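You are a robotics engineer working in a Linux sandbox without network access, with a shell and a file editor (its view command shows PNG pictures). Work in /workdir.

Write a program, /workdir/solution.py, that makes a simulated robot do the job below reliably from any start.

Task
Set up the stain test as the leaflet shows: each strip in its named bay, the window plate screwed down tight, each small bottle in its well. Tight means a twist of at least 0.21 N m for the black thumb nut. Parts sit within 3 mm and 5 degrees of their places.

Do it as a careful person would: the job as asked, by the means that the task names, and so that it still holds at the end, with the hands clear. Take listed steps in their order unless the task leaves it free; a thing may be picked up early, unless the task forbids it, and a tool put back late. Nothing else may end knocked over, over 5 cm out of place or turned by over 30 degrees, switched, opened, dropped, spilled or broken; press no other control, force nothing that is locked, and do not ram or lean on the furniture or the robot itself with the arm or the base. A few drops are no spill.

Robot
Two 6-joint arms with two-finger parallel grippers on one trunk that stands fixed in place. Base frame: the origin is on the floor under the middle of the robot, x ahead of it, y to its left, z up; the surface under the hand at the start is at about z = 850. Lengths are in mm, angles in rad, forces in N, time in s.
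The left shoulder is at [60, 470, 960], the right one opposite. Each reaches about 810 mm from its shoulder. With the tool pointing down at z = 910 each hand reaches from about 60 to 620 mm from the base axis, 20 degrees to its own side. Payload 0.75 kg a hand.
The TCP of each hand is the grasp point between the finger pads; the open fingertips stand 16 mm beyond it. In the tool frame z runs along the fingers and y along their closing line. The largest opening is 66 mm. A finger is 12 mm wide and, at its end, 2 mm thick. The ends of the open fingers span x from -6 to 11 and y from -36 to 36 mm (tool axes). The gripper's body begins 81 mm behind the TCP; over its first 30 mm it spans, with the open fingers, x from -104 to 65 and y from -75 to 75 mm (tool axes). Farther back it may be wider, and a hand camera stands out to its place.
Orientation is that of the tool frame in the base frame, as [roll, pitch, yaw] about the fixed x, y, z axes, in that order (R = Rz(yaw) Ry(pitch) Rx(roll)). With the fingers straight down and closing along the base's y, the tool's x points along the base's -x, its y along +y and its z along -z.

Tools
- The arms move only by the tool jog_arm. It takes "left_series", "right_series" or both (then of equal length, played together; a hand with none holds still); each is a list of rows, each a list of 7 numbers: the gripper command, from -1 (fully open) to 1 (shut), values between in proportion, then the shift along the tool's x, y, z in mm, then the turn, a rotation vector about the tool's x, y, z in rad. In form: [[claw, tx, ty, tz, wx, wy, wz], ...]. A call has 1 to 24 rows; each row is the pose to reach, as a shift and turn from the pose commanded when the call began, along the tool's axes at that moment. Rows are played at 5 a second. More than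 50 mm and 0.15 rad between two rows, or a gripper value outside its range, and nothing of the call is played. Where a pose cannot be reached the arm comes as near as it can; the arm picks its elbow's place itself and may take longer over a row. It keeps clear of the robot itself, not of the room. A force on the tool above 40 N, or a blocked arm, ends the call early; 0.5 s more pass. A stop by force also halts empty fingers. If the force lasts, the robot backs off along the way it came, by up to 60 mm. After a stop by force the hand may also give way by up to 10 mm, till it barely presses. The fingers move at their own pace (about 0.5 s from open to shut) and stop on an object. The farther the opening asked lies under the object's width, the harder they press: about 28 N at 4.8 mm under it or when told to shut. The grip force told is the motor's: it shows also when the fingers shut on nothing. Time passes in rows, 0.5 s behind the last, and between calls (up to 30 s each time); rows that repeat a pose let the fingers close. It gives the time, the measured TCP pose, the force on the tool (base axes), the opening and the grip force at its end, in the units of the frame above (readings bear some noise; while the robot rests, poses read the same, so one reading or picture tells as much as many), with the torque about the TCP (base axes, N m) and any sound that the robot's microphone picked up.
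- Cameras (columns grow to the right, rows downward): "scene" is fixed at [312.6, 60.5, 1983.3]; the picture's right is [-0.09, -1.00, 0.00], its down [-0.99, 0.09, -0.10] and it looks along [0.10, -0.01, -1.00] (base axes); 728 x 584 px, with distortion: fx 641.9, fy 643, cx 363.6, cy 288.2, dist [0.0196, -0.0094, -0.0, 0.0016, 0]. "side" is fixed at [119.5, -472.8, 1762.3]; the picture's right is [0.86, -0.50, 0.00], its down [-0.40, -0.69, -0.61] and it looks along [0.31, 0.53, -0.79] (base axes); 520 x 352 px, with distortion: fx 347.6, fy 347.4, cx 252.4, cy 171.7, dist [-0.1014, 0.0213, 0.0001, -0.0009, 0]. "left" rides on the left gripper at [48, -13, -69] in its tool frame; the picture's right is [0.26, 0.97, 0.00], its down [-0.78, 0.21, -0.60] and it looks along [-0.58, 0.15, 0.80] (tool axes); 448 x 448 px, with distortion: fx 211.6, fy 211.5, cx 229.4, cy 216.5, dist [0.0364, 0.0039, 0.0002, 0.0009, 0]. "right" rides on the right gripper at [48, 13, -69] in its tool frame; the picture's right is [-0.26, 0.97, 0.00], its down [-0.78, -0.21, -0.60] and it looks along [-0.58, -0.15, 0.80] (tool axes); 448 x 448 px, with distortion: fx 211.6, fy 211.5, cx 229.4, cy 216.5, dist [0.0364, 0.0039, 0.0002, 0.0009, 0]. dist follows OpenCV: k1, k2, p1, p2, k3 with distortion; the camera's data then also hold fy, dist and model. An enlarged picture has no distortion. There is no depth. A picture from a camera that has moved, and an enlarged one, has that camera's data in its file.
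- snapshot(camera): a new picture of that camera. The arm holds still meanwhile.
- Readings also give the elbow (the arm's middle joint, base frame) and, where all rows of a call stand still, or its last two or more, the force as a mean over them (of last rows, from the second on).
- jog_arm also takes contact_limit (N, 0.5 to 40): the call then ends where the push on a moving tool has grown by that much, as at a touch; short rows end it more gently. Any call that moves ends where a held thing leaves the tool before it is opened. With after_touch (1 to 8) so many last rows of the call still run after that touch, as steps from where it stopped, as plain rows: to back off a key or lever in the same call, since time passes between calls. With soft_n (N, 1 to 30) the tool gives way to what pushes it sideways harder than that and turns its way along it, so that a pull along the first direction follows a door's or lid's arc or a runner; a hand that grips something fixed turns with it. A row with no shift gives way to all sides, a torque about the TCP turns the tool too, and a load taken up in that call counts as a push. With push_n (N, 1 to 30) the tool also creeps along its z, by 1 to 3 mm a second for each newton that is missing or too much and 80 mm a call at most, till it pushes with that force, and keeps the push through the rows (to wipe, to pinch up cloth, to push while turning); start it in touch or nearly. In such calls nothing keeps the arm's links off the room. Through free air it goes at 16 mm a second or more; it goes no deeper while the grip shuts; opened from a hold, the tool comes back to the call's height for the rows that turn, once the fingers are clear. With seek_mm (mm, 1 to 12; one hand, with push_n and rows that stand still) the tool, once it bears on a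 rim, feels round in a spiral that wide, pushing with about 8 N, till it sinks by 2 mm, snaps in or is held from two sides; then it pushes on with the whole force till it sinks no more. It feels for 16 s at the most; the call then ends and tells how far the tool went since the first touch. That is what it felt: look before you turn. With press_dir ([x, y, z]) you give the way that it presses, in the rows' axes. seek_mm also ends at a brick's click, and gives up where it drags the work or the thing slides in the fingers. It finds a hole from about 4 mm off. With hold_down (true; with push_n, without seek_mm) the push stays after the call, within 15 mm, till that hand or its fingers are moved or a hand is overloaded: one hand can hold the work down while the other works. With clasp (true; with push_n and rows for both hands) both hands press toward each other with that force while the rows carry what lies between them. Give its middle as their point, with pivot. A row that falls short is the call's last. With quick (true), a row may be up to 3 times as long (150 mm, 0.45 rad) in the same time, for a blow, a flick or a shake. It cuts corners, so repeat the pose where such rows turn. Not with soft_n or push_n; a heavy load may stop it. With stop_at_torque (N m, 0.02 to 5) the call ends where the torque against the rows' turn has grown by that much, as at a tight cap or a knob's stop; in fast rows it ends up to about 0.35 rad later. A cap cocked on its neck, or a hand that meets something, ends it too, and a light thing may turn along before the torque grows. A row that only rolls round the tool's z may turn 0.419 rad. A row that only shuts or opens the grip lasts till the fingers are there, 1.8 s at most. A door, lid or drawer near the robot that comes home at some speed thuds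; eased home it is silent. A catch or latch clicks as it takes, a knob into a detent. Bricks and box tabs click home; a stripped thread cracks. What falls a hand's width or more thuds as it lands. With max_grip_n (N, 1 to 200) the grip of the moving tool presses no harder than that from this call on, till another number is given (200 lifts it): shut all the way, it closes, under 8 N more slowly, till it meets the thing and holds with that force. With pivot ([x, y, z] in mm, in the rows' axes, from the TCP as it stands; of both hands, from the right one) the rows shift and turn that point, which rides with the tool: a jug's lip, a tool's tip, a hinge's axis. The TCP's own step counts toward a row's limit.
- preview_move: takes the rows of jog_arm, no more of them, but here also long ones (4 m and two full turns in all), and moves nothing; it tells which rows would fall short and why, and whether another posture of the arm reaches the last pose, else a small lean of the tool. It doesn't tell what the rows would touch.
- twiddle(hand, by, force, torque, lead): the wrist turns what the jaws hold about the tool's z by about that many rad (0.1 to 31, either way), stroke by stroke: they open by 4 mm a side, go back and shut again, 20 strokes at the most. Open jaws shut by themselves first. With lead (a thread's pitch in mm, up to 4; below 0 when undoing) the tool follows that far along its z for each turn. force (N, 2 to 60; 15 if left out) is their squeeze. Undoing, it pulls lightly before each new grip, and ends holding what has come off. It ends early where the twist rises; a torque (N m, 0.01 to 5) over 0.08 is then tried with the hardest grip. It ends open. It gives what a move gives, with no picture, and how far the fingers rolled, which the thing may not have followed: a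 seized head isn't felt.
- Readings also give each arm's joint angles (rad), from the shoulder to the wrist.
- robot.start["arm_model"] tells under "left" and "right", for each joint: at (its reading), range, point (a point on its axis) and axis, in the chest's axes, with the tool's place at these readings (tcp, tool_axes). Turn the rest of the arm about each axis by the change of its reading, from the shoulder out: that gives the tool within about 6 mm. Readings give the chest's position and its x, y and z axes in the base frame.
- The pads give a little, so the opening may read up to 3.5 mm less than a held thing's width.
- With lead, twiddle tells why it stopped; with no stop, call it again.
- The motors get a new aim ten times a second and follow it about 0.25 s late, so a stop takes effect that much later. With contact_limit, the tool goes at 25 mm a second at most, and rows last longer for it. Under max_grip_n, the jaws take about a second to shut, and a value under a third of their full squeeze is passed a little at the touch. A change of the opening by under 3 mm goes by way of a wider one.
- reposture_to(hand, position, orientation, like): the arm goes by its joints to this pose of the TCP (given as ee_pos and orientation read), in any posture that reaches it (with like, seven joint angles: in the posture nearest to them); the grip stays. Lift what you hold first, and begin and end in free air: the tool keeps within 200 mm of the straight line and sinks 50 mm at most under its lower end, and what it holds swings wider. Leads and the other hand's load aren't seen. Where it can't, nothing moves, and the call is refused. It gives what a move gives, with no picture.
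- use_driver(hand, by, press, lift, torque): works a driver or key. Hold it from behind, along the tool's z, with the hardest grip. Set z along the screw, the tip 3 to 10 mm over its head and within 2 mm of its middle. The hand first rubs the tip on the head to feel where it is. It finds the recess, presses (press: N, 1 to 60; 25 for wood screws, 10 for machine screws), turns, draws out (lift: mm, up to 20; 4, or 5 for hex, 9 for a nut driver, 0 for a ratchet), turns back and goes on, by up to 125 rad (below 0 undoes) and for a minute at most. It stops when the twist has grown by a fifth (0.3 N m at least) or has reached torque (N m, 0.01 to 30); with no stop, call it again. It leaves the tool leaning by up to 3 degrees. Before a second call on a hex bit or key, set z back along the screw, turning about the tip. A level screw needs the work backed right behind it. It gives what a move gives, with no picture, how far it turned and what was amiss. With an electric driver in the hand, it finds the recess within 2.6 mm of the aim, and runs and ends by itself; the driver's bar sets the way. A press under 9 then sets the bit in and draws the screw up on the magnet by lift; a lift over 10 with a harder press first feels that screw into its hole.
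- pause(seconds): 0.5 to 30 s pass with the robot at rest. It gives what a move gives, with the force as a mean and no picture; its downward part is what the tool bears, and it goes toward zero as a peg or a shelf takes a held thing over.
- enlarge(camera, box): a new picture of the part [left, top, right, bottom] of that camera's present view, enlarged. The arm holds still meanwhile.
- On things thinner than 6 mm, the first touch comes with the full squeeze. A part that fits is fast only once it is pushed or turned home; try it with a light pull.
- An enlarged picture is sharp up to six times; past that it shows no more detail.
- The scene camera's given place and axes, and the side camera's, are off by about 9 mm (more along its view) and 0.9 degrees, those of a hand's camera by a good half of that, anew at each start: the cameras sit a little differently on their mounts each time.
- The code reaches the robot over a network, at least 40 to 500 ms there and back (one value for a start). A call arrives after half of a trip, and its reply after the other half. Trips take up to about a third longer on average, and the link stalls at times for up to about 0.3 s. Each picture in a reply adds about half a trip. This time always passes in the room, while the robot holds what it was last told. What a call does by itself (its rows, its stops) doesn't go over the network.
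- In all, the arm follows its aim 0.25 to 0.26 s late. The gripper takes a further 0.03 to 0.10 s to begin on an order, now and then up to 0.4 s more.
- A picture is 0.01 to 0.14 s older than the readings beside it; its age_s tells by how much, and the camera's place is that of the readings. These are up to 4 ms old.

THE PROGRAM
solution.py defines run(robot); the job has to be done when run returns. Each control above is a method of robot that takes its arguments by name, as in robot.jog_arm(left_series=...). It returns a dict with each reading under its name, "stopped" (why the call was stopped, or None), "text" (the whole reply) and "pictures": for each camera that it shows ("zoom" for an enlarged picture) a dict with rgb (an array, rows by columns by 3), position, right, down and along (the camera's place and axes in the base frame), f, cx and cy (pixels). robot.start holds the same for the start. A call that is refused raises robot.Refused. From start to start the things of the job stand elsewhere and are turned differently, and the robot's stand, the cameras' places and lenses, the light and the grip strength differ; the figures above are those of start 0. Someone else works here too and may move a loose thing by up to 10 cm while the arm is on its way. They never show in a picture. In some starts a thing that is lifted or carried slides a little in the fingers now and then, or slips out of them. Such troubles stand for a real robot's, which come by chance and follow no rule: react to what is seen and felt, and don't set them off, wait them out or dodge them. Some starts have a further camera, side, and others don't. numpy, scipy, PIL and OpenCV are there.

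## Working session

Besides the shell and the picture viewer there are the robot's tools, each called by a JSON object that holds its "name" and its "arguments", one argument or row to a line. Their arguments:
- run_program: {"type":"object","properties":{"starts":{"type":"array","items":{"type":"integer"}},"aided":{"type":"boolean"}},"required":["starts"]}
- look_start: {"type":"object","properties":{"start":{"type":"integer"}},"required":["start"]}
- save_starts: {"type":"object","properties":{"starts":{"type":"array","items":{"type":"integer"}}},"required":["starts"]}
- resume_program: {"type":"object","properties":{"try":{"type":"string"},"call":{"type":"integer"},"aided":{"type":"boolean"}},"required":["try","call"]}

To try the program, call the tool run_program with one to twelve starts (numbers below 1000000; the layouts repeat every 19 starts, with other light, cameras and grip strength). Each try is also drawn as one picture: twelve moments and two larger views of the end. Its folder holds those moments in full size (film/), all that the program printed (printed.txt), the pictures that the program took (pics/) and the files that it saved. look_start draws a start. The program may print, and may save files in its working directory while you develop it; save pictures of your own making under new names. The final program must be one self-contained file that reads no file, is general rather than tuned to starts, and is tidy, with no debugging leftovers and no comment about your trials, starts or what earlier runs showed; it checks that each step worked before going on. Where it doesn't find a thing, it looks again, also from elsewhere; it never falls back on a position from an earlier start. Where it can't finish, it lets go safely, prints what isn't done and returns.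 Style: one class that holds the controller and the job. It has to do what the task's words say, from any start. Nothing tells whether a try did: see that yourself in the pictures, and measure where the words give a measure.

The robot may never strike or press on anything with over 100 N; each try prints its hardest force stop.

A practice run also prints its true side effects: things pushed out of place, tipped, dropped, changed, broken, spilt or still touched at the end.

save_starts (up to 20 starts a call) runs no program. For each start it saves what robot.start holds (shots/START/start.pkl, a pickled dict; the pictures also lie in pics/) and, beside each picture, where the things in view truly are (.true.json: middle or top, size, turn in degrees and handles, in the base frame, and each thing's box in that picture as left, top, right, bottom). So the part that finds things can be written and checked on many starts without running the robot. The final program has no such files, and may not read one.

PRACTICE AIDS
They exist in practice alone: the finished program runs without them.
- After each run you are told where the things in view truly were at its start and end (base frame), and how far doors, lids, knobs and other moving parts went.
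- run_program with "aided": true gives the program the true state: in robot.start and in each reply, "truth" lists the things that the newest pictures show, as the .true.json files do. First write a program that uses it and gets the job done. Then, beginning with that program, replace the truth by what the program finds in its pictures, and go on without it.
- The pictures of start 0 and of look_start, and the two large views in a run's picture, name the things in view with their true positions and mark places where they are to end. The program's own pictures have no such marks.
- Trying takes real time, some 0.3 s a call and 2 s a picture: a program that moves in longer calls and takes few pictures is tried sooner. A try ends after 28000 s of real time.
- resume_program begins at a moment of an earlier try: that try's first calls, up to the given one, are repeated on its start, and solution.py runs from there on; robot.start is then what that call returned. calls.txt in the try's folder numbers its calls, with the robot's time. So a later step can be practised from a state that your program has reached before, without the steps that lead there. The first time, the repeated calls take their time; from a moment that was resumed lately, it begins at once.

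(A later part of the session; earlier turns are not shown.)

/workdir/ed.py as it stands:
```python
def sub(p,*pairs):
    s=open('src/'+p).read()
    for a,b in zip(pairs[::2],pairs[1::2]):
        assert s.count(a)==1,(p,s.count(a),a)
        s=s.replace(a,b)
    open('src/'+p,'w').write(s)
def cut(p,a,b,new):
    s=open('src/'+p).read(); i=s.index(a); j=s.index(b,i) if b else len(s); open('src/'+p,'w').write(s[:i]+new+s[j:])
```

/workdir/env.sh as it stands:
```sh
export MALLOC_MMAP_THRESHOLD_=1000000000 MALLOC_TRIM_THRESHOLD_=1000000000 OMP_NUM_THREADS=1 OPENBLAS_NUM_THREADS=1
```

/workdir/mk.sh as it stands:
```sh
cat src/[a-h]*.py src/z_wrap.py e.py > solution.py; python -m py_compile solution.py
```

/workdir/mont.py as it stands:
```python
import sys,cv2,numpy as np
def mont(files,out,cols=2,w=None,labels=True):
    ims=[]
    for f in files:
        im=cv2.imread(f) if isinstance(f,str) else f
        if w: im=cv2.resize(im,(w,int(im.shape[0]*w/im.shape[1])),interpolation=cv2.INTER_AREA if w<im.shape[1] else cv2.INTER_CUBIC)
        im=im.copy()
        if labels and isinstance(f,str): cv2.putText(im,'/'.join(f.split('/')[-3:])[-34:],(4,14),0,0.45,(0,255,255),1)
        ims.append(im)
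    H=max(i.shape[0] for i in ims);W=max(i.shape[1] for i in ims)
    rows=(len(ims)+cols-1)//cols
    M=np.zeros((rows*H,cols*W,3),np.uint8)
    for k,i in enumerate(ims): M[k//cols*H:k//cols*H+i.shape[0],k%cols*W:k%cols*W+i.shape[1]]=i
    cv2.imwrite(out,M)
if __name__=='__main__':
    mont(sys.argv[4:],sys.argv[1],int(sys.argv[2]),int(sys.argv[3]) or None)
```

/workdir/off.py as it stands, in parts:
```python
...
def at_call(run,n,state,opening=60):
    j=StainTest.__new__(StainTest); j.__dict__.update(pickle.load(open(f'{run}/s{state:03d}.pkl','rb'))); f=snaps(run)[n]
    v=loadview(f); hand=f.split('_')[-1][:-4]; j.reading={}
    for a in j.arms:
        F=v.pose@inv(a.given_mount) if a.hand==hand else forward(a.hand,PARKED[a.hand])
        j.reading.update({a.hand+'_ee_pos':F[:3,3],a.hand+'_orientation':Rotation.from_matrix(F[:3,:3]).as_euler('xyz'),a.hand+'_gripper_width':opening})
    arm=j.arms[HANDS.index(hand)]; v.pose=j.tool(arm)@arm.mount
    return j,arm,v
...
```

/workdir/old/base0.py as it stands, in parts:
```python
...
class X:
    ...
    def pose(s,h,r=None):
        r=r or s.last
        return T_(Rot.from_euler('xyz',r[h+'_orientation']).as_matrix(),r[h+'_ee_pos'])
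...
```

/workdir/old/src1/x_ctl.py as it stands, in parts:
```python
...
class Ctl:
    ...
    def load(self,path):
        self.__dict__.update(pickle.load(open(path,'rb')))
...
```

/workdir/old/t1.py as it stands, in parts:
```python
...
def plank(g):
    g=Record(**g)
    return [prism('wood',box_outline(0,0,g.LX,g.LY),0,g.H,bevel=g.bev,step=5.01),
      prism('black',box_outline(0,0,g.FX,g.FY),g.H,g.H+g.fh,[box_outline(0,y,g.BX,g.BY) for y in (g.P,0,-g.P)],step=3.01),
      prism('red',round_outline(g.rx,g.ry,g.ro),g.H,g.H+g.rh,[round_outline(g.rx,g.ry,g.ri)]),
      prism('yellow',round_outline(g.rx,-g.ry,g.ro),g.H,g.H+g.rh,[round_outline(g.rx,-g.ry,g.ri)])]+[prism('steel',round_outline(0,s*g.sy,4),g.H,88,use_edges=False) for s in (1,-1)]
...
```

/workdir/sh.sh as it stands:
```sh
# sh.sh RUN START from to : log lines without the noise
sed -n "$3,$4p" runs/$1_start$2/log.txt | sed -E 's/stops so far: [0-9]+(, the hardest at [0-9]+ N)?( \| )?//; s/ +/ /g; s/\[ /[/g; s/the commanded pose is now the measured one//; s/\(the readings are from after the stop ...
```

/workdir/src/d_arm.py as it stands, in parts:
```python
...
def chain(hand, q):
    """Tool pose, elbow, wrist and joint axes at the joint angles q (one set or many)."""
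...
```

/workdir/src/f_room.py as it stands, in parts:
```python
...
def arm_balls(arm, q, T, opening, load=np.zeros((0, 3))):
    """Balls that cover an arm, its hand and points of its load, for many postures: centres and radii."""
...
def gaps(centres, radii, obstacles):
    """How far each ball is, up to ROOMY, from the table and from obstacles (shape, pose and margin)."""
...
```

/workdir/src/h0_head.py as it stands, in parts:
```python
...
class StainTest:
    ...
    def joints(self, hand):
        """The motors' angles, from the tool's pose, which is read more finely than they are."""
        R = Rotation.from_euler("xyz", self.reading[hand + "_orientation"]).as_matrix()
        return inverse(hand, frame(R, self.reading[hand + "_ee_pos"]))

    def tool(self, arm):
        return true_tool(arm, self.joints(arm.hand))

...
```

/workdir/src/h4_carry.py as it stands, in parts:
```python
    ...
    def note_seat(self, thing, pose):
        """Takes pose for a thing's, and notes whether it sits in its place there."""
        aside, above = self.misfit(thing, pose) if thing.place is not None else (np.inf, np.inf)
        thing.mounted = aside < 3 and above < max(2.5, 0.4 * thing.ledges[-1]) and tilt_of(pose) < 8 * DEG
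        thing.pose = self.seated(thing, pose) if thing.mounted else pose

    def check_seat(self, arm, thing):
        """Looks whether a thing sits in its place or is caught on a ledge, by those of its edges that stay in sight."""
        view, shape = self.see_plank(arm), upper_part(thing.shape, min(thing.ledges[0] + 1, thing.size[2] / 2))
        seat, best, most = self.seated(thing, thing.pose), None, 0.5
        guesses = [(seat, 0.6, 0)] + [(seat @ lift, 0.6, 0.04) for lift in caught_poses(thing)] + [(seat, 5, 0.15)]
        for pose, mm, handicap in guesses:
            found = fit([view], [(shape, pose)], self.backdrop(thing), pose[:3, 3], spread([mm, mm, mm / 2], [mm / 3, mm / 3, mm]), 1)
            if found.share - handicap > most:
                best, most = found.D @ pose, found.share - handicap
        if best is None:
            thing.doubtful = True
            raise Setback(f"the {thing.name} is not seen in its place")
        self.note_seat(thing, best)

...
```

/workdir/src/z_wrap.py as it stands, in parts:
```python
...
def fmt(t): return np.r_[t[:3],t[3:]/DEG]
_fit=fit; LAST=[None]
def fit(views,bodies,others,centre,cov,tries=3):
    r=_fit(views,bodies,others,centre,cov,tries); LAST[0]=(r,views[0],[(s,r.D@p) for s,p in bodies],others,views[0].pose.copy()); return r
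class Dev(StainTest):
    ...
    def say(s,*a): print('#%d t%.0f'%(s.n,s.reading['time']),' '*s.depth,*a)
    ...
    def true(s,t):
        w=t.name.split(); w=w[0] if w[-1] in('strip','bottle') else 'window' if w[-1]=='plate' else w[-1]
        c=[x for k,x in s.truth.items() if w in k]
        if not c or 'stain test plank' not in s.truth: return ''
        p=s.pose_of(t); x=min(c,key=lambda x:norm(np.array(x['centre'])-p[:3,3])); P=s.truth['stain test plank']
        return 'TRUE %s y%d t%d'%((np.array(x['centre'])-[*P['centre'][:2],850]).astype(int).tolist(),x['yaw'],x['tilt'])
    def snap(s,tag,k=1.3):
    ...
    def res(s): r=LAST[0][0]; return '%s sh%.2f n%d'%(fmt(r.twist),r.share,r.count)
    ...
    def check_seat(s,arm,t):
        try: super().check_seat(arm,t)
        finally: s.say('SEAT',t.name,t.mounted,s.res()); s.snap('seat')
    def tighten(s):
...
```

View /workdir/v/a.png

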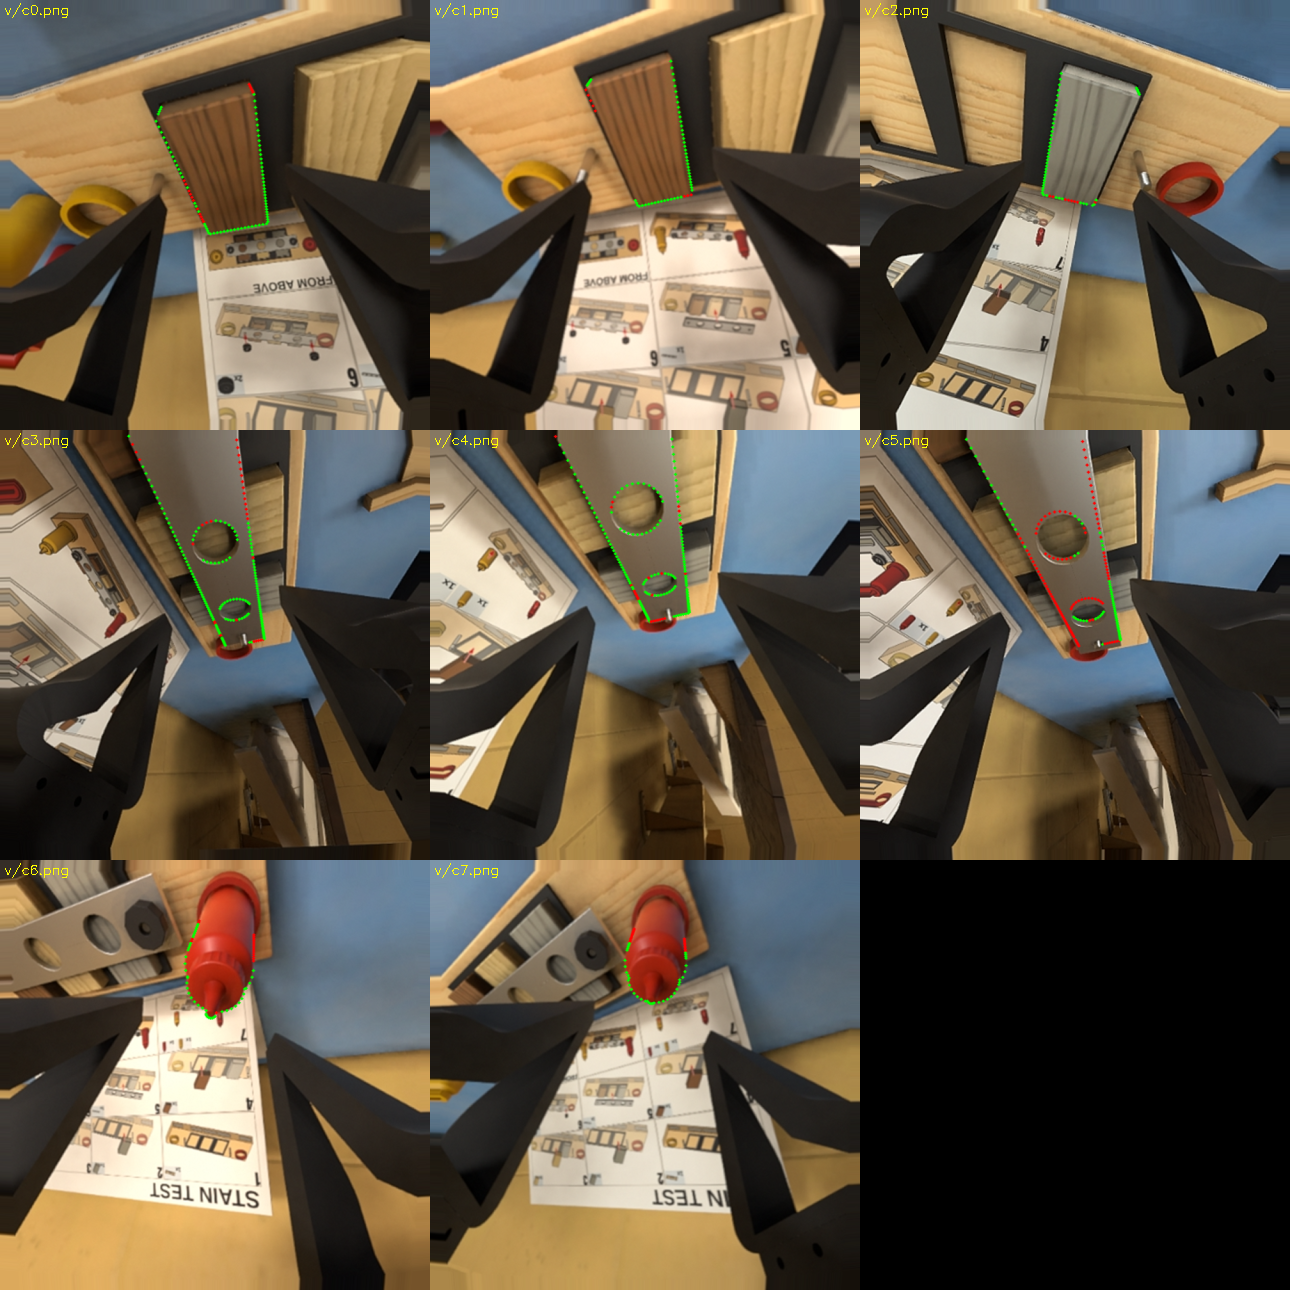

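```bash
cd /workdir; . ./env.sh; python - <<'E'
from ed import *
sub('h4_carry.py','thing.mounted = aside < 3 and','thing.mounted = aside < 6 and','(seat @ lift, 0.6, 0.04)','(seat @ lift, 0.6, 0.08)')
sub('z_wrap.py','''        try: super().check_seat(arm,t)
        finally: s.say('SEAT',t.name,t.mounted,s.res()); s.snap('seat')''','''        SHARES.clear()
        try: super().check_seat(arm,t)
        finally: s.say('SEAT',t.name,t.mounted,s.res(),' '.join(SHARES),s.true(t)); s.snap('seat')''',
'_fit=fit; LAST=[None]','_fit=fit; LAST=[None]; SHARES=[]',
"views[0].pose.copy()); return r","views[0].pose.copy()); SHARES.append('%.2f'%r.share); return r")
E
sh mk.sh
```

```text
(no output)
```

{"name": "run_program", "arguments": {
  "starts": [0,5,6,8,9,10,12,14,15,16,17,18],
  "aided": true
}}

```text
start 0: the program ran to its end; ended at 1162 s after 772 calls; force stops 1, the hardest at 40 N; side effects: none; picture: runs/025_start0/film.png
truly, at the start (base frame, mm): plastic test strip middle [580.0, 422.0, 862.0], turned -124.0 degrees; pine test strip middle [407.0, 451.0, 862.0], turned -84.0 degrees; composite test strip middle [389.0, 341.0, 862.0], turned 129.0 degrees; window plate middle [342.0, 65.0, 868.0], turned -83.0 degrees; small ketchup bottle middle [468.0, -279.0, 920.0], turned -46.0 degrees; small mustard bottle middle [354.0, -303.0, 920.0], turned -33.0 degrees; black thumb nut middle [388.0, -165.0, 859.0], turned 173.0 degrees; black thumb nut middle [632.0, -309.0, 859.0], turned -60.0 degrees; plate rest middle [342.0, 65.0, 857.0], turned -83.0 degrees; stain test plank middle [510.0, 40.0, 894.0], turned -90.0 degrees
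truly, at the end (base frame, mm): plastic test strip middle [508.0, 114.0, 903.0], turned -90.0 degrees; pine test strip middle [508.0, 38.0, 903.0], turned 90.0 degrees; composite test strip middle [508.0, -36.0, 903.0], turned -90.0 degrees; window plate middle [508.0, 39.0, 920.0], turned -90.0 degrees; small ketchup bottle middle [528.0, 224.0, 961.0], turned 0.0 degrees; small mustard bottle middle [528.0, -147.0, 961.0], turned -33.0 degrees; black thumb nut middle [508.0, -87.0, 933.0], turned 147.0 degrees; black thumb nut middle [508.0, 163.0, 933.0], turned 156.0 degrees; plate rest middle [342.0, 66.0, 857.0], turned -83.0 degrees

start 5: the program ran to its end; ended at 1330 s after 673 calls; force stops 1, the hardest at 40 N; side effects: none; picture: runs/025_start5/film.png
truly, at the start (base frame, mm): plastic test strip middle [515.0, 270.0, 862.0], turned 121.0 degrees; pine test strip middle [388.0, 274.0, 862.0], turned 14.0 degrees; composite test strip middle [665.0, 281.0, 862.0], turned -50.0 degrees; window plate middle [294.0, -126.0, 868.0], turned -84.0 degrees; small ketchup bottle middle [352.0, -428.0, 920.0], turned 116.0 degrees; small mustard bottle middle [505.0, -372.0, 920.0], turned -67.0 degrees; black thumb nut middle [627.0, -490.0, 859.0], turned -94.0 degrees; black thumb nut middle [282.0, -382.0, 859.0], turned -9.0 degrees; plate rest middle [294.0, -126.0, 857.0], turned -84.0 degrees; stain test plank middle [460.0, -60.0, 894.0], turned -90.0 degrees; stain test leaflet middle [657.0, -39.0, 983.0], turned -93.0 degrees
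truly, at the end (base frame, mm): plastic test strip middle [457.0, 16.0, 903.0], turned 90.0 degrees; pine test strip middle [458.0, -58.0, 903.0], turned -89.0 degrees; composite test strip middle [459.0, -133.0, 903.0], turned 91.0 degrees; window plate middle [458.0, -60.0, 920.0], turned -89.0 degrees; small ketchup bottle middle [476.0, 127.0, 961.0], turned -168.0 degrees; small mustard bottle middle [479.0, -244.0, 961.0], turned -51.0 degrees; black thumb nut middle [457.0, 66.0, 933.0], turned -147.0 degrees; black thumb nut middle [459.0, -184.0, 933.0], turned -104.0 degrees; plate rest middle [295.0, -126.0, 857.0], turned -84.0 degrees

start 6: the program ran to its end; ended at 1243 s after 771 calls; force stops 0; side effects: none; picture: runs/025_start6/film.png
truly, at the start (base frame, mm): plastic test strip middle [591.0, 345.0, 862.0], turned -48.0 degrees; pine test strip middle [397.0, 354.0, 862.0], turned -55.0 degrees; composite test strip middle [335.0, 209.0, 862.0], turned 11.0 degrees; window plate middle [300.0, -127.0, 868.0], turned -85.0 degrees; small ketchup bottle middle [458.0, -433.0, 920.0], turned 2.0 degrees; small mustard bottle middle [338.0, -553.0, 920.0], turned 128.0 degrees; black thumb nut middle [316.0, -478.0, 859.0], turned 33.0 degrees; black thumb nut middle [547.0, -385.0, 859.0], turned -53.0 degrees; plate rest middle [300.0, -127.0, 857.0], turned -85.0 degrees; stain test plank middle [460.0, -60.0, 894.0], turned -90.0 degrees; stain test leaflet middle [668.0, -105.0, 983.0], turned -93.0 degrees
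truly, at the end (base frame, mm): plastic test strip middle [455.0, 17.0, 903.0], turned -89.0 degrees; pine test strip middle [457.0, -57.0, 903.0], turned 91.0 degrees; composite test strip middle [459.0, -133.0, 903.0], turned -89.0 degrees; window plate middle [457.0, -59.0, 920.0], turned -89.0 degrees; small ketchup bottle middle [475.0, 128.0, 961.0], turned 78.0 degrees; small mustard bottle middle [481.0, -242.0, 961.0], turned 158.0 degrees; black thumb nut middle [455.0, 67.0, 933.0], turned 144.0 degrees; black thumb nut middle [459.0, -183.0, 933.0], turned -51.0 degrees; plate rest middle [301.0, -128.0, 857.0], turned -86.0 degrees

start 8: the program ran to its end; ended at 1310 s after 794 calls; force stops 0; side effects: none; picture: runs/025_start8/film.png
truly, at the start (base frame, mm): plastic test strip middle [498.0, 303.0, 862.0], turned -157.0 degrees; pine test strip middle [338.0, 350.0, 862.0], turned -12.0 degrees; composite test strip middle [289.0, 212.0, 862.0], turned 83.0 degrees; window plate middle [304.0, 20.0, 868.0], turned -92.0 degrees; small ketchup bottle middle [478.0, -285.0, 920.0], turned -122.0 degrees; small mustard bottle middle [379.0, -322.0, 920.0], turned 166.0 degrees; black thumb nut middle [331.0, -184.0, 859.0], turned 139.0 degrees; black thumb nut middle [390.0, -415.0, 859.0], turned 140.0 degrees; plate rest middle [304.0, 20.0, 857.0], turned -92.0 degrees; stain test plank middle [460.0, -10.0, 894.0], turned -90.0 degrees; stain test leaflet middle [670.0, 16.0, 983.0], turned -90.0 degrees
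truly, at the end (base frame, mm): plastic test strip middle [459.0, 65.0, 903.0], turned -90.0 degrees; pine test strip middle [459.0, -10.0, 903.0], turned -90.0 degrees; composite test strip middle [459.0, -84.0, 903.0], turned -90.0 degrees; window plate middle [458.0, -10.0, 920.0], turned -90.0 degrees; small ketchup bottle middle [481.0, 175.0, 961.0], turned -48.0 degrees; small mustard bottle middle [478.0, -195.0, 961.0], turned 164.0 degrees; black thumb nut middle [458.0, -135.0, 933.0], turned 96.0 degrees; black thumb nut middle [459.0, 115.0, 933.0], turned -72.0 degrees; plate rest middle [305.0, 20.0, 857.0], turned -92.0 degrees

start 9: the program ran to its end; ended at 1567 s after 999 calls; force stops 0; side effects: none; picture: runs/025_start9/film.png
truly, at the start (base frame, mm): plastic test strip middle [640.0, 206.0, 862.0], turned -87.0 degrees; pine test strip middle [492.0, 272.0, 862.0], turned -39.0 degrees; composite test strip middle [405.0, 95.0, 862.0], turned 72.0 degrees; window plate middle [408.0, -125.0, 868.0], turned -85.0 degrees; small ketchup bottle middle [521.0, -390.0, 920.0], turned 111.0 degrees; small mustard bottle middle [602.0, -495.0, 920.0], turned 79.0 degrees; black thumb nut middle [588.0, -427.0, 859.0], turned 65.0 degrees; black thumb nut middle [385.0, -349.0, 859.0], turned -175.0 degrees; plate rest middle [408.0, -125.0, 857.0], turned -85.0 degrees; stain test plank middle [560.0, -110.0, 894.0], turned -90.0 degrees
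truly, at the end (base frame, mm): plastic test strip middle [553.0, -35.0, 903.0], turned 91.0 degrees; pine test strip middle [554.0, -109.0, 903.0], turned 91.0 degrees; composite test strip middle [555.0, -184.0, 903.0], turned -89.0 degrees; window plate middle [554.0, -111.0, 920.0], turned -89.0 degrees; small ketchup bottle middle [572.0, 75.0, 961.0], turned 173.0 degrees; small mustard bottle middle [577.0, -295.0, 961.0], turned 95.0 degrees; black thumb nut middle [556.0, -235.0, 933.0], turned -125.0 degrees; black thumb nut middle [552.0, 15.0, 933.0], turned -102.0 degrees

start 10: the program ran to its end; ended at 1592 s after 1099 calls; force stops 0; side effects: none; picture: runs/025_start10/film.png
truly, at the start (base frame, mm): plastic test strip middle [581.0, 346.0, 862.0], turned -162.0 degrees; pine test strip middle [419.0, 389.0, 862.0], turned 95.0 degrees; composite test strip middle [422.0, 293.0, 862.0], turned -91.0 degrees; window plate middle [367.0, 40.0, 868.0], turned -101.0 degrees; small ketchup bottle middle [611.0, -375.0, 920.0], turned 40.0 degrees; small mustard bottle middle [470.0, -477.0, 920.0], turned 78.0 degrees; black thumb nut middle [361.0, -365.0, 859.0], turned -60.0 degrees; black thumb nut middle [360.0, -260.0, 859.0], turned 52.0 degrees; plate rest middle [367.0, 40.0, 857.0], turned -101.0 degrees; stain test plank middle [510.0, -60.0, 894.0], turned -90.0 degrees; stain test leaflet middle [709.0, -70.0, 983.0], turned -89.0 degrees
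truly, at the end (base frame, mm): plastic test strip middle [507.0, 14.0, 903.0], turned 91.0 degrees; pine test strip middle [508.0, -60.0, 903.0], turned -89.0 degrees; composite test strip middle [509.0, -136.0, 903.0], turned 91.0 degrees; window plate middle [509.0, -61.0, 920.0], turned -89.0 degrees; small ketchup bottle middle [524.0, 125.0, 961.0], turned 115.0 degrees; small mustard bottle middle [529.0, -246.0, 961.0], turned 109.0 degrees; black thumb nut middle [506.0, 64.0, 933.0], turned -19.0 degrees; black thumb nut middle [509.0, -186.0, 933.0], turned 20.0 degrees

start 12: the program ran to its end; ended at 1223 s after 651 calls; force stops 0; side effects: none; picture: runs/025_start12/film.png
truly, at the start (base frame, mm): plastic test strip middle [317.0, 462.0, 862.0], turned -77.0 degrees; pine test strip middle [558.0, 422.0, 862.0], turned -105.0 degrees; composite test strip middle [319.0, 331.0, 862.0], turned -78.0 degrees; window plate middle [310.0, -19.0, 868.0], turned -92.0 degrees; small ketchup bottle middle [322.0, -210.0, 920.0], turned 148.0 degrees; small mustard bottle middle [378.0, -329.0, 920.0], turned 96.0 degrees; black thumb nut middle [424.0, -258.0, 859.0], turned -75.0 degrees; black thumb nut middle [291.0, -297.0, 859.0], turned -50.0 degrees; plate rest middle [310.0, -19.0, 857.0], turned -92.0 degrees; stain test plank middle [460.0, 40.0, 894.0], turned -90.0 degrees; stain test leaflet middle [653.0, 13.0, 983.0], turned -92.0 degrees
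truly, at the end (base frame, mm): plastic test strip middle [458.0, 114.0, 903.0], turned -91.0 degrees; pine test strip middle [456.0, 39.0, 903.0], turned -90.0 degrees; composite test strip middle [455.0, -36.0, 903.0], turned 89.0 degrees; window plate middle [456.0, 40.0, 920.0], turned -91.0 degrees; small ketchup bottle middle [480.0, 223.0, 961.0], turned -168.0 degrees; small mustard bottle middle [473.0, -146.0, 961.0], turned 110.0 degrees; black thumb nut middle [454.0, -86.0, 933.0], turned 141.0 degrees; black thumb nut middle [458.0, 164.0, 933.0], turned -83.0 degrees; plate rest middle [309.0, -19.0, 857.0], turned -92.0 degrees

start 14: the program ran to its end; ended at 1195 s after 623 calls; force stops 0; side effects: none; picture: runs/025_start14/film.png
truly, at the start (base frame, mm): plastic test strip middle [497.0, 297.0, 862.0], turned -124.0 degrees; pine test strip middle [360.0, 369.0, 862.0], turned -114.0 degrees; composite test strip middle [321.0, 234.0, 862.0], turned -21.0 degrees; window plate middle [333.0, 2.0, 868.0], turned -90.0 degrees; small ketchup bottle middle [566.0, -322.0, 920.0], turned 45.0 degrees; small mustard bottle middle [423.0, -313.0, 920.0], turned 131.0 degrees; black thumb nut middle [318.0, -316.0, 859.0], turned -103.0 degrees; black thumb nut middle [303.0, -385.0, 859.0], turned 68.0 degrees; plate rest middle [333.0, 2.0, 857.0], turned -90.0 degrees; stain test plank middle [460.0, -10.0, 894.0], turned -90.0 degrees; stain test leaflet middle [653.0, 17.0, 983.0], turned -92.0 degrees
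truly, at the end (base frame, mm): plastic test strip middle [458.0, 66.0, 903.0], turned -90.0 degrees; pine test strip middle [458.0, -9.0, 903.0], turned 90.0 degrees; composite test strip middle [458.0, -84.0, 903.0], turned -90.0 degrees; window plate middle [458.0, -10.0, 920.0], turned -90.0 degrees; small ketchup bottle middle [478.0, 175.0, 961.0], turned 121.0 degrees; small mustard bottle middle [477.0, -195.0, 961.0], turned 131.0 degrees; black thumb nut middle [458.0, -134.0, 933.0], turned 145.0 degrees; black thumb nut middle [458.0, 116.0, 933.0], turned 92.0 degrees

start 15: the program ran to its end; ended at 1146 s after 660 calls; force stops 0; side effects: none; picture: runs/025_start15/film.png
truly, at the start (base frame, mm): plastic test strip middle [600.0, 331.0, 862.0], turned -26.0 degrees; pine test strip middle [334.0, 506.0, 862.0], turned 15.0 degrees; composite test strip middle [436.0, 424.0, 862.0], turned -17.0 degrees; window plate middle [313.0, 195.0, 868.0], turned -84.0 degrees; small ketchup bottle middle [538.0, -317.0, 920.0], turned 78.0 degrees; small mustard bottle middle [310.0, -148.0, 920.0], turned 139.0 degrees; black thumb nut middle [350.0, -228.0, 859.0], turned -93.0 degrees; black thumb nut middle [441.0, -250.0, 859.0], turned -126.0 degrees; plate rest middle [313.0, 195.0, 857.0], turned -84.0 degrees; stain test plank middle [460.0, 90.0, 894.0], turned -90.0 degrees; stain test leaflet middle [657.0, -21.0, 983.0], turned -90.0 degrees
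truly, at the end (base frame, mm): plastic test strip middle [460.0, 164.0, 903.0], turned -90.0 degrees; pine test strip middle [461.0, 89.0, 903.0], turned -90.0 degrees; composite test strip middle [461.0, 14.0, 903.0], turned -90.0 degrees; window plate middle [460.0, 89.0, 920.0], turned -90.0 degrees; small ketchup bottle middle [479.0, 274.0, 961.0], turned 156.0 degrees; small mustard bottle middle [480.0, -97.0, 961.0], turned 141.0 degrees; black thumb nut middle [460.0, 214.0, 933.0], turned 77.0 degrees; black thumb nut middle [460.0, -36.0, 933.0], turned -142.0 degrees; plate rest middle [313.0, 195.0, 857.0], turned -84.0 degrees

start 16: the program ran to its end; ended at 1543 s after 911 calls; force stops 0; side effects: none; picture: runs/025_start16/film.png
truly, at the start (base frame, mm): plastic test strip middle [645.0, 322.0, 862.0], turned -17.0 degrees; pine test strip middle [498.0, 296.0, 862.0], turned 27.0 degrees; composite test strip middle [526.0, 402.0, 862.0], turned -96.0 degrees; window plate middle [350.0, -40.0, 868.0], turned -99.0 degrees; small ketchup bottle middle [397.0, -361.0, 920.0], turned 166.0 degrees; small mustard bottle middle [516.0, -343.0, 920.0], turned -98.0 degrees; black thumb nut middle [577.0, -333.0, 859.0], turned 10.0 degrees; black thumb nut middle [366.0, -296.0, 859.0], turned 24.0 degrees; plate rest middle [350.0, -40.0, 857.0], turned -99.0 degrees; stain test plank middle [510.0, -10.0, 894.0], turned -90.0 degrees
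truly, at the end (base frame, mm): plastic test strip middle [506.0, 63.0, 903.0], turned -89.0 degrees; pine test strip middle [507.0, -12.0, 903.0], turned 91.0 degrees; composite test strip middle [509.0, -86.0, 903.0], turned 91.0 degrees; window plate middle [507.0, -12.0, 920.0], turned -89.0 degrees; small ketchup bottle middle [523.0, 174.0, 961.0], turned -117.0 degrees; small mustard bottle middle [530.0, -196.0, 961.0], turned -82.0 degrees; black thumb nut middle [509.0, -137.0, 933.0], turned -114.0 degrees; black thumb nut middle [505.0, 113.0, 933.0], turned -95.0 degrees

start 17: the program ran to its end; ended at 1337 s after 775 calls; force stops 0; side effects: none; picture: runs/025_start17/film.png
truly, at the start (base frame, mm): plastic test strip middle [681.0, 258.0, 862.0], turned -107.0 degrees; pine test strip middle [627.0, 386.0, 862.0], turned 95.0 degrees; composite test strip middle [415.0, 332.0, 862.0], turned 92.0 degrees; window plate middle [340.0, 20.0, 868.0], turned -96.0 degrees; small ketchup bottle middle [518.0, -471.0, 920.0], turned -172.0 degrees; small mustard bottle middle [453.0, -357.0, 920.0], turned 32.0 degrees; black thumb nut middle [394.0, -195.0, 859.0], turned 54.0 degrees; black thumb nut middle [533.0, -332.0, 859.0], turned -69.0 degrees; plate rest middle [340.0, 20.0, 857.0], turned -96.0 degrees; stain test plank middle [510.0, -10.0, 894.0], turned -90.0 degrees
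truly, at the end (base frame, mm): plastic test strip middle [508.0, 64.0, 903.0], turned -90.0 degrees; pine test strip middle [508.0, -11.0, 903.0], turned 90.0 degrees; composite test strip middle [509.0, -86.0, 903.0], turned -90.0 degrees; window plate middle [508.0, -11.0, 920.0], turned -90.0 degrees; small ketchup bottle middle [528.0, 173.0, 961.0], turned -81.0 degrees; small mustard bottle middle [528.0, -196.0, 961.0], turned 47.0 degrees; black thumb nut middle [508.0, -136.0, 933.0], turned 13.0 degrees; black thumb nut middle [508.0, 114.0, 933.0], turned -54.0 degrees

start 18: the program ran to its end; ended at 1258 s after 751 calls; force stops 0; side effects: none; picture: runs/025_start18/film.png
truly, at the start (base frame, mm): plastic test strip middle [481.0, 343.0, 862.0], turned 77.0 degrees; pine test strip middle [489.0, 455.0, 862.0], turned -135.0 degrees; composite test strip middle [352.0, 370.0, 862.0], turned -106.0 degrees; window plate middle [333.0, 76.0, 868.0], turned -88.0 degrees; small ketchup bottle middle [430.0, -300.0, 920.0], turned 127.0 degrees; small mustard bottle middle [392.0, -430.0, 920.0], turned -163.0 degrees; black thumb nut middle [355.0, -186.0, 859.0], turned 24.0 degrees; black thumb nut middle [676.0, -195.0, 859.0], turned 104.0 degrees; plate rest middle [333.0, 76.0, 857.0], turned -88.0 degrees; stain test plank middle [510.0, 40.0, 894.0], turned -90.0 degrees; stain test leaflet middle [717.0, 61.0, 983.0], turned -93.0 degrees
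truly, at the end (base frame, mm): plastic test strip middle [508.0, 116.0, 903.0], turned 90.0 degrees; pine test strip middle [508.0, 40.0, 903.0], turned 90.0 degrees; composite test strip middle [507.0, -35.0, 903.0], turned 90.0 degrees; window plate middle [507.0, 41.0, 920.0], turned -90.0 degrees; small ketchup bottle middle [528.0, 225.0, 961.0], turned -173.0 degrees; small mustard bottle middle [525.0, -145.0, 961.0], turned -133.0 degrees; black thumb nut middle [508.0, 166.0, 933.0], turned -34.0 degrees; black thumb nut middle [507.0, -84.0, 933.0], turned 85.0 degrees; plate rest middle [333.0, 76.0, 857.0], turned -88.0 degrees
```

```bash
cd /workdir; rm -rf src_025; cp -r src src_025; grep -nE 'Trying|Giving|Not done|set up|Traceback|leant|out of reach|TRACK|INSPECT|slid|touch' runs/025_start*/log.txt | sed 's/runs.025_start//; s/log.txt://' | cut -c1-210; cat runs/025_start0/printed.txt | head
```

```text
0/114:Trying again: the right arm was stopped: stopped in row 9 (right hand): the force on the tool passed its limit at 40 N (the readings are from after the stop); the commanded pose is now the measured one.
0/499:The stain test is set up.
10/36:Trying again: the plastic strip is not where it was.
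10/38:#52 t89  TRACK plastic strip
10/45:#60 t106  INSPECT plastic strip 7 at [578. 390. 850.] -> (array([577.8, 393.6, 850.3]), 106, 0) sh0.59 0.6s
10/47:#60 t106  TRACKED plastic strip False TRUE [72, 461, 12] y-164 t0
10/201:Trying again: the window plate does not go into its place.
10/600:The stain test is set up.
12/36:Trying again: the plastic strip is not where it was.
12/38:#47 t89  TRACK plastic strip
12/45:#57 t114  INSPECT plastic strip 5 at [383. 444. 850.] -> (array([386.8, 446.3, 848.1]), 12, 0) sh0.22 0.7s
12/47:#57 t114  TRACKED plastic strip False TRUE [-71, 406, 12] y-78 t0
12/106:Trying again: the composite strip has slipped out of the fingers.
12/110:#146 t257  TRACK composite strip
12/117:#154 t277  INSPECT composite strip 5 at [317. 330. 850.] -> (array([316.8, 331.9, 848.8]), 15, 0) sh0.50 0.6s
12/119:#154 t277  TRACKED composite strip False TRUE [-141, 292, 12] y-75 t0
12/476:The stain test is set up.
14/130:Trying again: the window plate has slipped out of the fingers.
14/133:#176 t298  TRACK window plate
14/140:#184 t318  INSPECT window plate 4 at [347.  -3. 850.] -> (array([344.5,  -3.4, 862.7]), 91, 0) sh0.66 1.1s
14/142:#184 t318  TRACKED window plate False TRUE [-127, 10, 18] y-90 t0
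14/448:The stain test is set up.
15/475:The stain test is set up.
16/37:Trying again: the plastic strip has slipped out of the fingers.
16/40:#52 t96  TRACK plastic strip
16/47:#61 t117  INSPECT plastic strip 5 at [629. 303. 850.] -> (array([631.4, 307.3, 850.3]), 76, 0) sh0.54 0.7s
16/49:#61 t117  TRACKED plastic strip False TRUE [143, 320, 12] y-14 t0
16/578:The stain test is set up.
17/65:Trying again: the pine strip has slipped out of the fingers.
17/68:#89 t151  TRACK pine strip
17/75:#99 t173  INSPECT pine strip 5 at [575. 408. 850.] -> (array([574.2, 408.3, 849.9]), 4, 0) sh0.54 0.6s
17/77:#99 t173  TRACKED pine strip False TRUE [66, 415, 12] y94 t0
17/570:The stain test is set up.
18/157:Trying again: no arm can carry the thumb nut.
18/498:The stain test is set up.
5/99:#132 t242     | the left upper arm leant on something, up to 19 N
5/102:#134 t245     | the left upper arm leant on something, up to 19 N
5/103:#135 t246     | the left upper arm leant on something, up to 26 N
5/104:#136 t247     | the left upper arm leant on something, up to 22 N
5/106:#137 t249     | the left upper arm leant on something, up to 22 N
5/107:#138 t251     | the left upper arm leant on something, up to 24 N
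5/108:#139 t252     | the left upper arm leant on something, up to 20 N
5/111:#141 t255     | the left upper arm leant on something, up to 19 N
5/113:#142 t256     | the left upper arm leant on something, up to 17 N
5/114:#143 t258     | the left upper arm leant on something, up to 18 N
5/116:#145 t260     | the left upper arm leant on something, up to 17 N
5/117:#146 t261     | the left upper arm leant on something, up to 17 N
5/120:#148 t264     | the left upper arm leant on something, up to 17 N
5/121:#149 t267     | the left upper arm leant on something, up to 15 N | stopped in row 4 (left hand): the force on the tool passed its limit at 40 N (the readings are from after the stop); the commanded pose 
5/123:Trying again: the left arm was stopped: stopped in row 4 (left hand): the force on the tool passed its limit at 40 N (the readings are from after the stop); the commanded pose is now the measured one.
5/124:#151 t270     | the left upper arm leant on something, up to 6 N
5/125:#152 t271     | the left upper arm leant on something, up to 8 N
5/126:#153 t273     | the left upper arm leant on something, up to 7 N
5/478:The stain test is set up.
6/80:Trying again: the pine strip has slipped out of the fingers.
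6/83:#113 t174  TRACK pine strip
6/90:#121 t191  INSPECT pine strip 5 at [299.  75. 850.] -> (array([297.3,  77.7, 848.8]), 91, 0) sh0.45 0.7s
6/92:#121 t191  TRACKED pine strip False TRUE [-185, 142, 12] y-179 t0
6/198:Trying again: the thumb nut is not where it was.
6/200:#313 t432  TRACK thumb nut
6/207:#323 t458  INSPECT thumb nut 16 at [ 549.  -441.   865.2] -> (array([ 560.9, -455.8,  849.4]), 44, 0) sh0.87 1.0s
6/209:#323 t458  TRACKED thumb nut False TRUE [79, -390, 9] y-52 t0
6/499:The stain test is set up.
8/137:Trying again: the composite strip has slipped out of the fingers.
8/140:#187 t276  TRACK composite strip
8/147:#195 t292  INSPECT composite strip 14 at [297.5  65.6 900. ] -> None sh0.35 5.5s
8/153:#210 t318  INSPECT composite strip 10 at [277.6 -23.3 900. ] -> None sh0.55 4.0s
8/162:#226 t352  INSPECT composite strip 2 at [777.5 221.6 900. ] -> None sh0.21 2.6s
8/169:#237 t376  INSPECT composite strip 2 at [777.5 221.6 900. ] -> None sh0.06 3.1s
8/174:#248 t402  TRACKED composite strip False None
8/175:Trying again: the composite strip is not to be seen.
8/176:#250 t404  TRACK composite strip
8/183:#258 t420  INSPECT composite strip 14 at [294.5  62.6 900. ] -> (array([307.4,  19.6, 870.2]), 98, 0) sh0.95 5.7s
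8/185:#258 t420  TRACKED composite strip False TRUE [-158, 37, 34] y9 t0
8/517:The stain test is set up.
9/566:The stain test is set up.
```

```bash
cd /workdir; grep -hE 'SEAT' runs/025_start*/log.txt | sed -E 's/\[[^]]*\] sh/sh/; s/ +/ /g' | grep -E 'False|window' | cut -c1-150; echo; for s in 0 5 6 8 9 10 12 14 15 16 17 18; do echo $s $(grep -E 'NIP|SCREW' runs/025_start$s/log.txt | sed -E 's/#[0-9]+ t[0-9]+ +//; s/TRUE.*//; s/lean [0-9]+//' | awk '{if($1=="NIP") printf "N%s:%s ", substr($2,1,1), $NF; else printf "[%s %s] ", $2, substr($3,1,1)}'); done
```

```text
#242 t331 SEAT window plate True sh0.98 n170 0.89 0.97 0.24 0.55 0.35 0.59 0.55 0.44 0.66 0.56 0.47 0.66 0.98 TRUE [-1, 0, 70] y-90 t0
#484 t632 SEAT window plate False sh0.92 n172 0.95 0.38 0.28 0.57 0.47 0.56 0.50 0.89 0.54 0.79 0.51 0.70 0.92 TRUE [-1, -1, 78] y-90 t0
#589 t739 SEAT window plate True sh0.90 n154 0.94 0.88 0.22 0.47 0.25 0.52 0.49 0.35 0.68 0.40 0.66 0.46 0.90 TRUE [1, 0, 70] y-90 t0
#225 t390 SEAT window plate True sh0.99 n181 0.88 0.98 0.51 0.60 0.54 0.63 0.62 0.63 0.67 0.51 0.69 0.82 0.99 TRUE [-1, 1, 70] y-90 t0
#226 t384 SEAT window plate True sh0.92 n157 0.96 0.89 0.35 0.56 0.40 0.59 0.58 0.47 0.67 0.60 0.73 0.62 0.92 TRUE [-1, -1, 70] y-90 t0
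#178 t270 SEAT window plate True sh0.99 n195 0.87 0.98 0.48 0.59 0.52 0.61 0.58 0.60 0.68 0.55 0.59 0.82 0.99 TRUE [0, 0, 70] y-90 t0
#226 t367 SEAT composite strip False sh0.94 n85 0.86 0.73 0.74 0.93 0.71 0.77 0.80 0.94 TRUE [1, -75, 53] y90 t0
#259 t417 SEAT composite strip False sh0.92 n83 0.86 0.71 0.75 0.91 0.66 0.74 0.78 0.92 TRUE [0, -74, 53] y90 t0
#394 t601 SEAT window plate True sh0.98 n257 0.84 0.98 0.45 0.66 0.57 0.62 0.69 0.49 0.76 0.74 0.85 0.77 0.98 TRUE [0, -1, 70] y-91 t0
#193 t316 SEAT composite strip False sh0.85 n76 0.87 0.67 0.83 0.87 0.75 0.78 0.84 0.85 TRUE [0, -75, 53] y-90 t0
#271 t429 SEAT window plate True sh0.87 n166 0.94 0.85 0.38 0.52 0.38 0.47 0.45 0.44 0.69 0.54 0.70 0.58 0.87 TRUE [0, 0, 70] y-90 t0
#249 t354 SEAT window plate True sh0.95 n175 0.87 0.93 0.39 0.57 0.35 0.51 0.52 0.49 0.68 0.55 0.57 0.72 0.95 TRUE [-1, 1, 70] y-90 t0
#262 t443 SEAT window plate True sh0.93 n169 0.93 0.92 0.48 0.62 0.48 0.59 0.59 0.62 0.69 0.61 0.84 0.56 0.93 TRUE [0, -1, 70] y-90 t0
#292 t400 SEAT window plate True sh0.94 n169 0.94 0.90 0.41 0.61 0.49 0.55 0.49 0.56 0.66 0.52 0.80 0.53 0.94 TRUE [1, 0, 70] y-90 t0
#62 t97 SEAT plastic strip False sh0.95 n69 0.97 0.78 0.71 0.77 0.93 0.88 0.87 0.95 TRUE [0, 75, 53] y-90 t0
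#323 t518 SEAT window plate True sh0.92 n166 0.92 0.90 0.38 0.62 0.40 0.60 0.55 0.54 0.69 0.58 0.77 0.55 0.92 TRUE [0, 0, 70] y-90 t0
#395 t549 SEAT window plate True sh0.98 n262 0.87 0.98 0.42 0.63 0.56 0.62 0.76 0.50 0.72 0.73 0.83 0.69 0.98 TRUE [1, 0, 70] y-90 t0

0 [5.20 F] NT:0.51/29.8 [6.28 T] NT:0.63/30.1 [6.00 T] NT:0.60/30.2 [6.28 T]
5 [5.45 F] NT:0.49/29.5 [6.11 T] NT:0.52/29.8 [6.10 T] NT:0.60/30.1 [6.12 T]
6 [5.38 F] NT:0.45/29.6 [6.15 T] NT:0.79/29.6 [6.01 T] NT:0.60/29.6 [6.15 T]
8 [5.45 F] NT:0.46/29.8 [6.10 T] NT:0.49/29.9 [6.04 T] NT:0.54/29.6 [6.11 T]
9 [5.33 F] NT:0.45/29.3 [6.35 T] NT:0.66/29.4 [5.99 T] NT:0.49/29.6 [6.35 T]
10 [5.32 F] NT:0.44/29.4 [6.14 T] NF:0.40/29.6 NT:0.62/29.5 [6.06 T] NT:0.57/29.6 [6.15 T]
12 [5.35 F] NT:0.44/29.7 [6.13 T] NT:0.47/29.5 [6.01 T] NT:0.50/29.5 [6.13 T]
14 [5.45 F] NT:0.42/29.7 [6.24 T] NT:0.44/29.7 [6.01 T] NT:0.49/29.6 [6.25 T]
15 [5.38 F] NT:0.42/29.3 [6.18 T] NT:0.77/29.7 [6.00 T] NT:0.53/30.0 [6.19 T]
16 [5.37 F] NT:0.64/29.9 [6.12 T] NT:0.62/29.9 [6.07 T] NT:0.56/29.8 [6.12 T]
17 [5.20 F] NT:0.48/29.7 [6.06 T] NT:0.61/30.4 [5.97 T] NT:0.60/29.6 [6.07 T]
18 [5.40 F] NT:0.43/29.7 [6.19 T] NT:0.97/30.0 [5.97 T] NT:0.53/29.5 [6.19 T]
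```

```bash
cd /workdir; W=170 sh sh.sh 025 5 92 135; sed -n '128,150p' runs/025_start5/calls.txt | cut -c1-100 | head -8; ls runs/025_start5/ runs/025_start5/film | tr '\n' ' ' | sed -E 's/d[0-9]+_[a-z]+\.jpg //g'
```

```text
#125 t221 see plank [0.7 -0.1 -0.4 -0. -0. 0. ] sh0.84 n296 
#125 t221 MISFIT pine st 0.3 -0.1 TRUE [1, 0, 53] y-90 t0
#125 t221 SEAT pine strip True [-0.1 -0.2 -0.6 -0.1 -0.7 0.2] sh1.00 n83 0.84 1.00 0.55 0.77 0.69 0.87 0.56 1.00 TRUE [1, 0, 53] y-90 t0
#127 t228 swing right 1 miss [-2 26 13 4 -4 -3]
#128 t228 STATE survey
#129 t228 STATE survey
#129 t228 PLAN composite strip left n2 c16.7 lean 25 off 0 to [276.7 -47.2 872. ] 0.9s
#132 t242 | the left upper arm leant on something, up to 19 N
#132 t242 swing left 4 miss [18 -1 10 9 -9 -1]
#133 t242 see composi [1.3 1.4 -0.1 0.1 -0.1 0. ] sh0.94 n104 
#134 t245 | the left upper arm leant on something, up to 19 N
#135 t246 | the left upper arm leant on something, up to 26 N
#136 t247 | the left upper arm leant on something, up to 22 N
#136 t247 settle 3 [1.4 2.9 5.1 -0.5 -0.3 0.3] bias [31 -19 -10 3 1 -2]
#137 t249 | the left upper arm leant on something, up to 22 N
#138 t251 | the left upper arm leant on something, up to 24 N
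#139 t252 | the left upper arm leant on something, up to 20 N
#139 t252 settle 3 [-0.1 -2.4 2.9 -0. -0.2 -0.3] bias [28 -18 -8 5 1 -4]
#140 t252 see composi [0.1 0.7 -0.1 0.1 -0.1 0. ] sh0.93 n82 
#141 t255 | the left upper arm leant on something, up to 19 N
#141 t255 grip 0 51.2 21.7
#142 t256 | the left upper arm leant on something, up to 17 N
#143 t258 | the left upper arm leant on something, up to 18 N
#144 t258 load [-2.6 -2.2 0.3 0.1 -0.2 0. ] sh0.12 n9 
#145 t260 | the left upper arm leant on something, up to 17 N
#146 t261 | the left upper arm leant on something, up to 17 N
#147 t261 load [-0.9 -0.7 0.2 -2.7 3. -0.5] sh0.13 n10 
#147 t261 PLAN composite strip left n2 c10.3 lean 25 off 1 to [276.7 -47.2 872. ] 0.6s
#148 t264 | the left upper arm leant on something, up to 17 N
#149 t267 | the left upper arm leant on something, up to 15 N | stopped in row 4 (left hand): the force on the tool passed its limit at 40 N ; 
#149 t267 swing left 4 miss [-690 -400 659 -475 -524 1582]
Trying again: the left arm was stopped: stopped in row 4 (left hand): the force on the tool passed its limit at 40 N ; .
#151 t270 | the left upper arm leant on something, up to 6 N
#152 t271 | the left upper arm leant on something, up to 8 N
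#153 t273 | the left upper arm leant on something, up to 7 N
#153 t273 PLAN composite strip left n2 c10.3 lean 25 off 1 to [276.7 -47.2 872. ] 0.7s
#156 t282 swing left 2 miss [-7 14 3 0 -3 2]
#157 t282 load [-0.5 4.6 -17.1 6.5 0.8 0. ] sh0.16 n11 
#159 t286 settle 2 [-1.7 -1.7 -4.5 0.3 0.2 -0.1] bias [1 -27 -6 1 -3 2]
#160 t286 load [0.5 -4.7 -12.7 18.7 2.1 0. ] sh0.13 n10 
#160 t286 see window [1. 0.7 -1.6 0.3 -0.1 0.2] sh0.93 n8 FAIL
#161 t289 settle 1 [-0.3 -0.4 -0.4 -0.2 0.3 0. ] bias [1 -26 -6 -4 -3 4]
#164 t294 grip 66.0 66.0 0.1
#169 t304 swing left 1 miss [-3 31 3 3 3 4]
128 228.4 s snapshot
129 229.3 s snapshot
130 232.0 s reposture_to
131 237.6 s jog_arm
132 242.3 s jog_arm
133 242.7 s snapshot
134 244.6 s jog_arm
135 246.0 s jog_arm
runs/025_start5/: calls.txt film film.png log.txt pics printed.txt s007.pkl s032.pkl s065.pkl s066.pkl s093.pkl s128.pkl s129.pkl s170.pkl s207.pkl s208.pkl s265.pkl s266.pkl s267.pkl s301.pkl s302.pkl s303.pkl s348.pkl s349.pkl s577.pkl s606.pkl s641.pkl s642.pkl s673.pkl solution.py  runs/025_start5/film: 00_0s.png 01_74s.png 02_124s.png 03_228s.png 04_364s.png 05_479s.png 06_509s.png 07_650s.png 08_899s.png 09_1166s.png 10_1278s.png 11_1330s.png 
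```

```bash
cd /workdir; grep -n -A3 -B3 'compass\|easel\|panel' shots/5/pics/000_*.true.json | head -5; python - <<'E'
import json,glob
seen={}
for f in glob.glob('/workdir/shots/*/pics/000_*.true.json'):
    d=json.load(open(f)); P=[t for t in d['things'] if 'plank' in t['name']]
    for t in d['things']:
        if not any(w in t['name'] for w in ('strip','bottle','nut','plate','plank','leaflet')):
            seen.setdefault(t['name'],[]).append((f.split('/')[3],t['centre'],t.get('size'),t.get('yaw'),P[0]['centre'] if P else None))
for k,v in seen.items(): print(k,len(v),v[:4])
E
```

```text
(no output)
```

```bash
cd /workdir; . ./env.sh; python - <<'E'
from off import *
run='runs/025_start5'
for n in (133,140,144,147):
    j,arm,v=at_call(run,n,170); q=j.joints('left'); c=chain('left',q); ct=chain('left',q+arm.errors[ZEROS])
    cen,rad=arm_balls(arm,q[None],j.tool(arm)[None],60)
    print(n,q,'elbow',c.elbow,cen[0,-2],'tool',j.tool(arm)[:3,3],'gaps',gaps(cen,rad,[(s,p,0) for s,p in j.bench])[0,-8:])
print(j.plank.pose[:3,3],arm.errors[FOOT],arm.errors[ZEROS]/DEG)
E
ls runs/025_start5/pics | head -20 | tr '\n' ' '; rm -f v/a.png; python mont.py v/a.png 3 430 runs/025_start5/d133_composite.jpg runs/025_start5/d144_load.jpg runs/025_start5/d157_load.jpg runs/025_start5/film/03_228s.png shots/5/pics/000_side.png shots/5/pics/000_scene.png
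```

```text
133 [-0.43  0.83  0.69  0.33  1.3  -1.16] elbow [ 298.45  359.87 1116.88] [ 286.86  363.99 1117.81] tool [640.63 275.16 950.71] gaps [40.   40.   40.   40.   40.   40.   12.64  7.36]
140 [-0.4   0.89  0.83  0.36  1.12 -1.22] elbow [ 309.86  364.34 1101.45] [ 298.26  368.71 1102.45] tool [652.63 293.86 876.64] gaps [40.   40.   40.   40.   40.   34.99  8.03 -1.04]
144 [-0.4   0.89  0.73  0.35  1.24 -1.17] elbow [ 309.63  364.48 1101.95] [ 298.03  368.84 1102.95] tool [651.23 294.75 906.4 ] gaps [40.   40.   40.   40.   40.   35.1   7.89 -1.02]
147 [-0.4   0.89  0.67  0.34  1.3  -1.16] elbow [ 309.56  364.66 1102.2 ] [ 297.96  369.02 1103.2 ] tool [651.31 295.21 925.59] gaps [40.   40.   40.   40.   40.   34.94  7.72 -1.11]
[451.38 -53.09 850.  ] [-12.34   2.79   1.15   0.01  -0.     0.  ] [ 0.44  0.09  0.31 -0.33  0.45 -1.47]
000_left.json 000_left.png 000_right.json 000_right.png 000_scene.json 000_scene.png 000_side.json 000_side.png 009_scene.json 009_scene.png 013_left.json 013_left.png 014_left.json 014_left.png 018_left.json 018_left.png 022_left.json 022_left.png 029_right.json 029_right.png 
```

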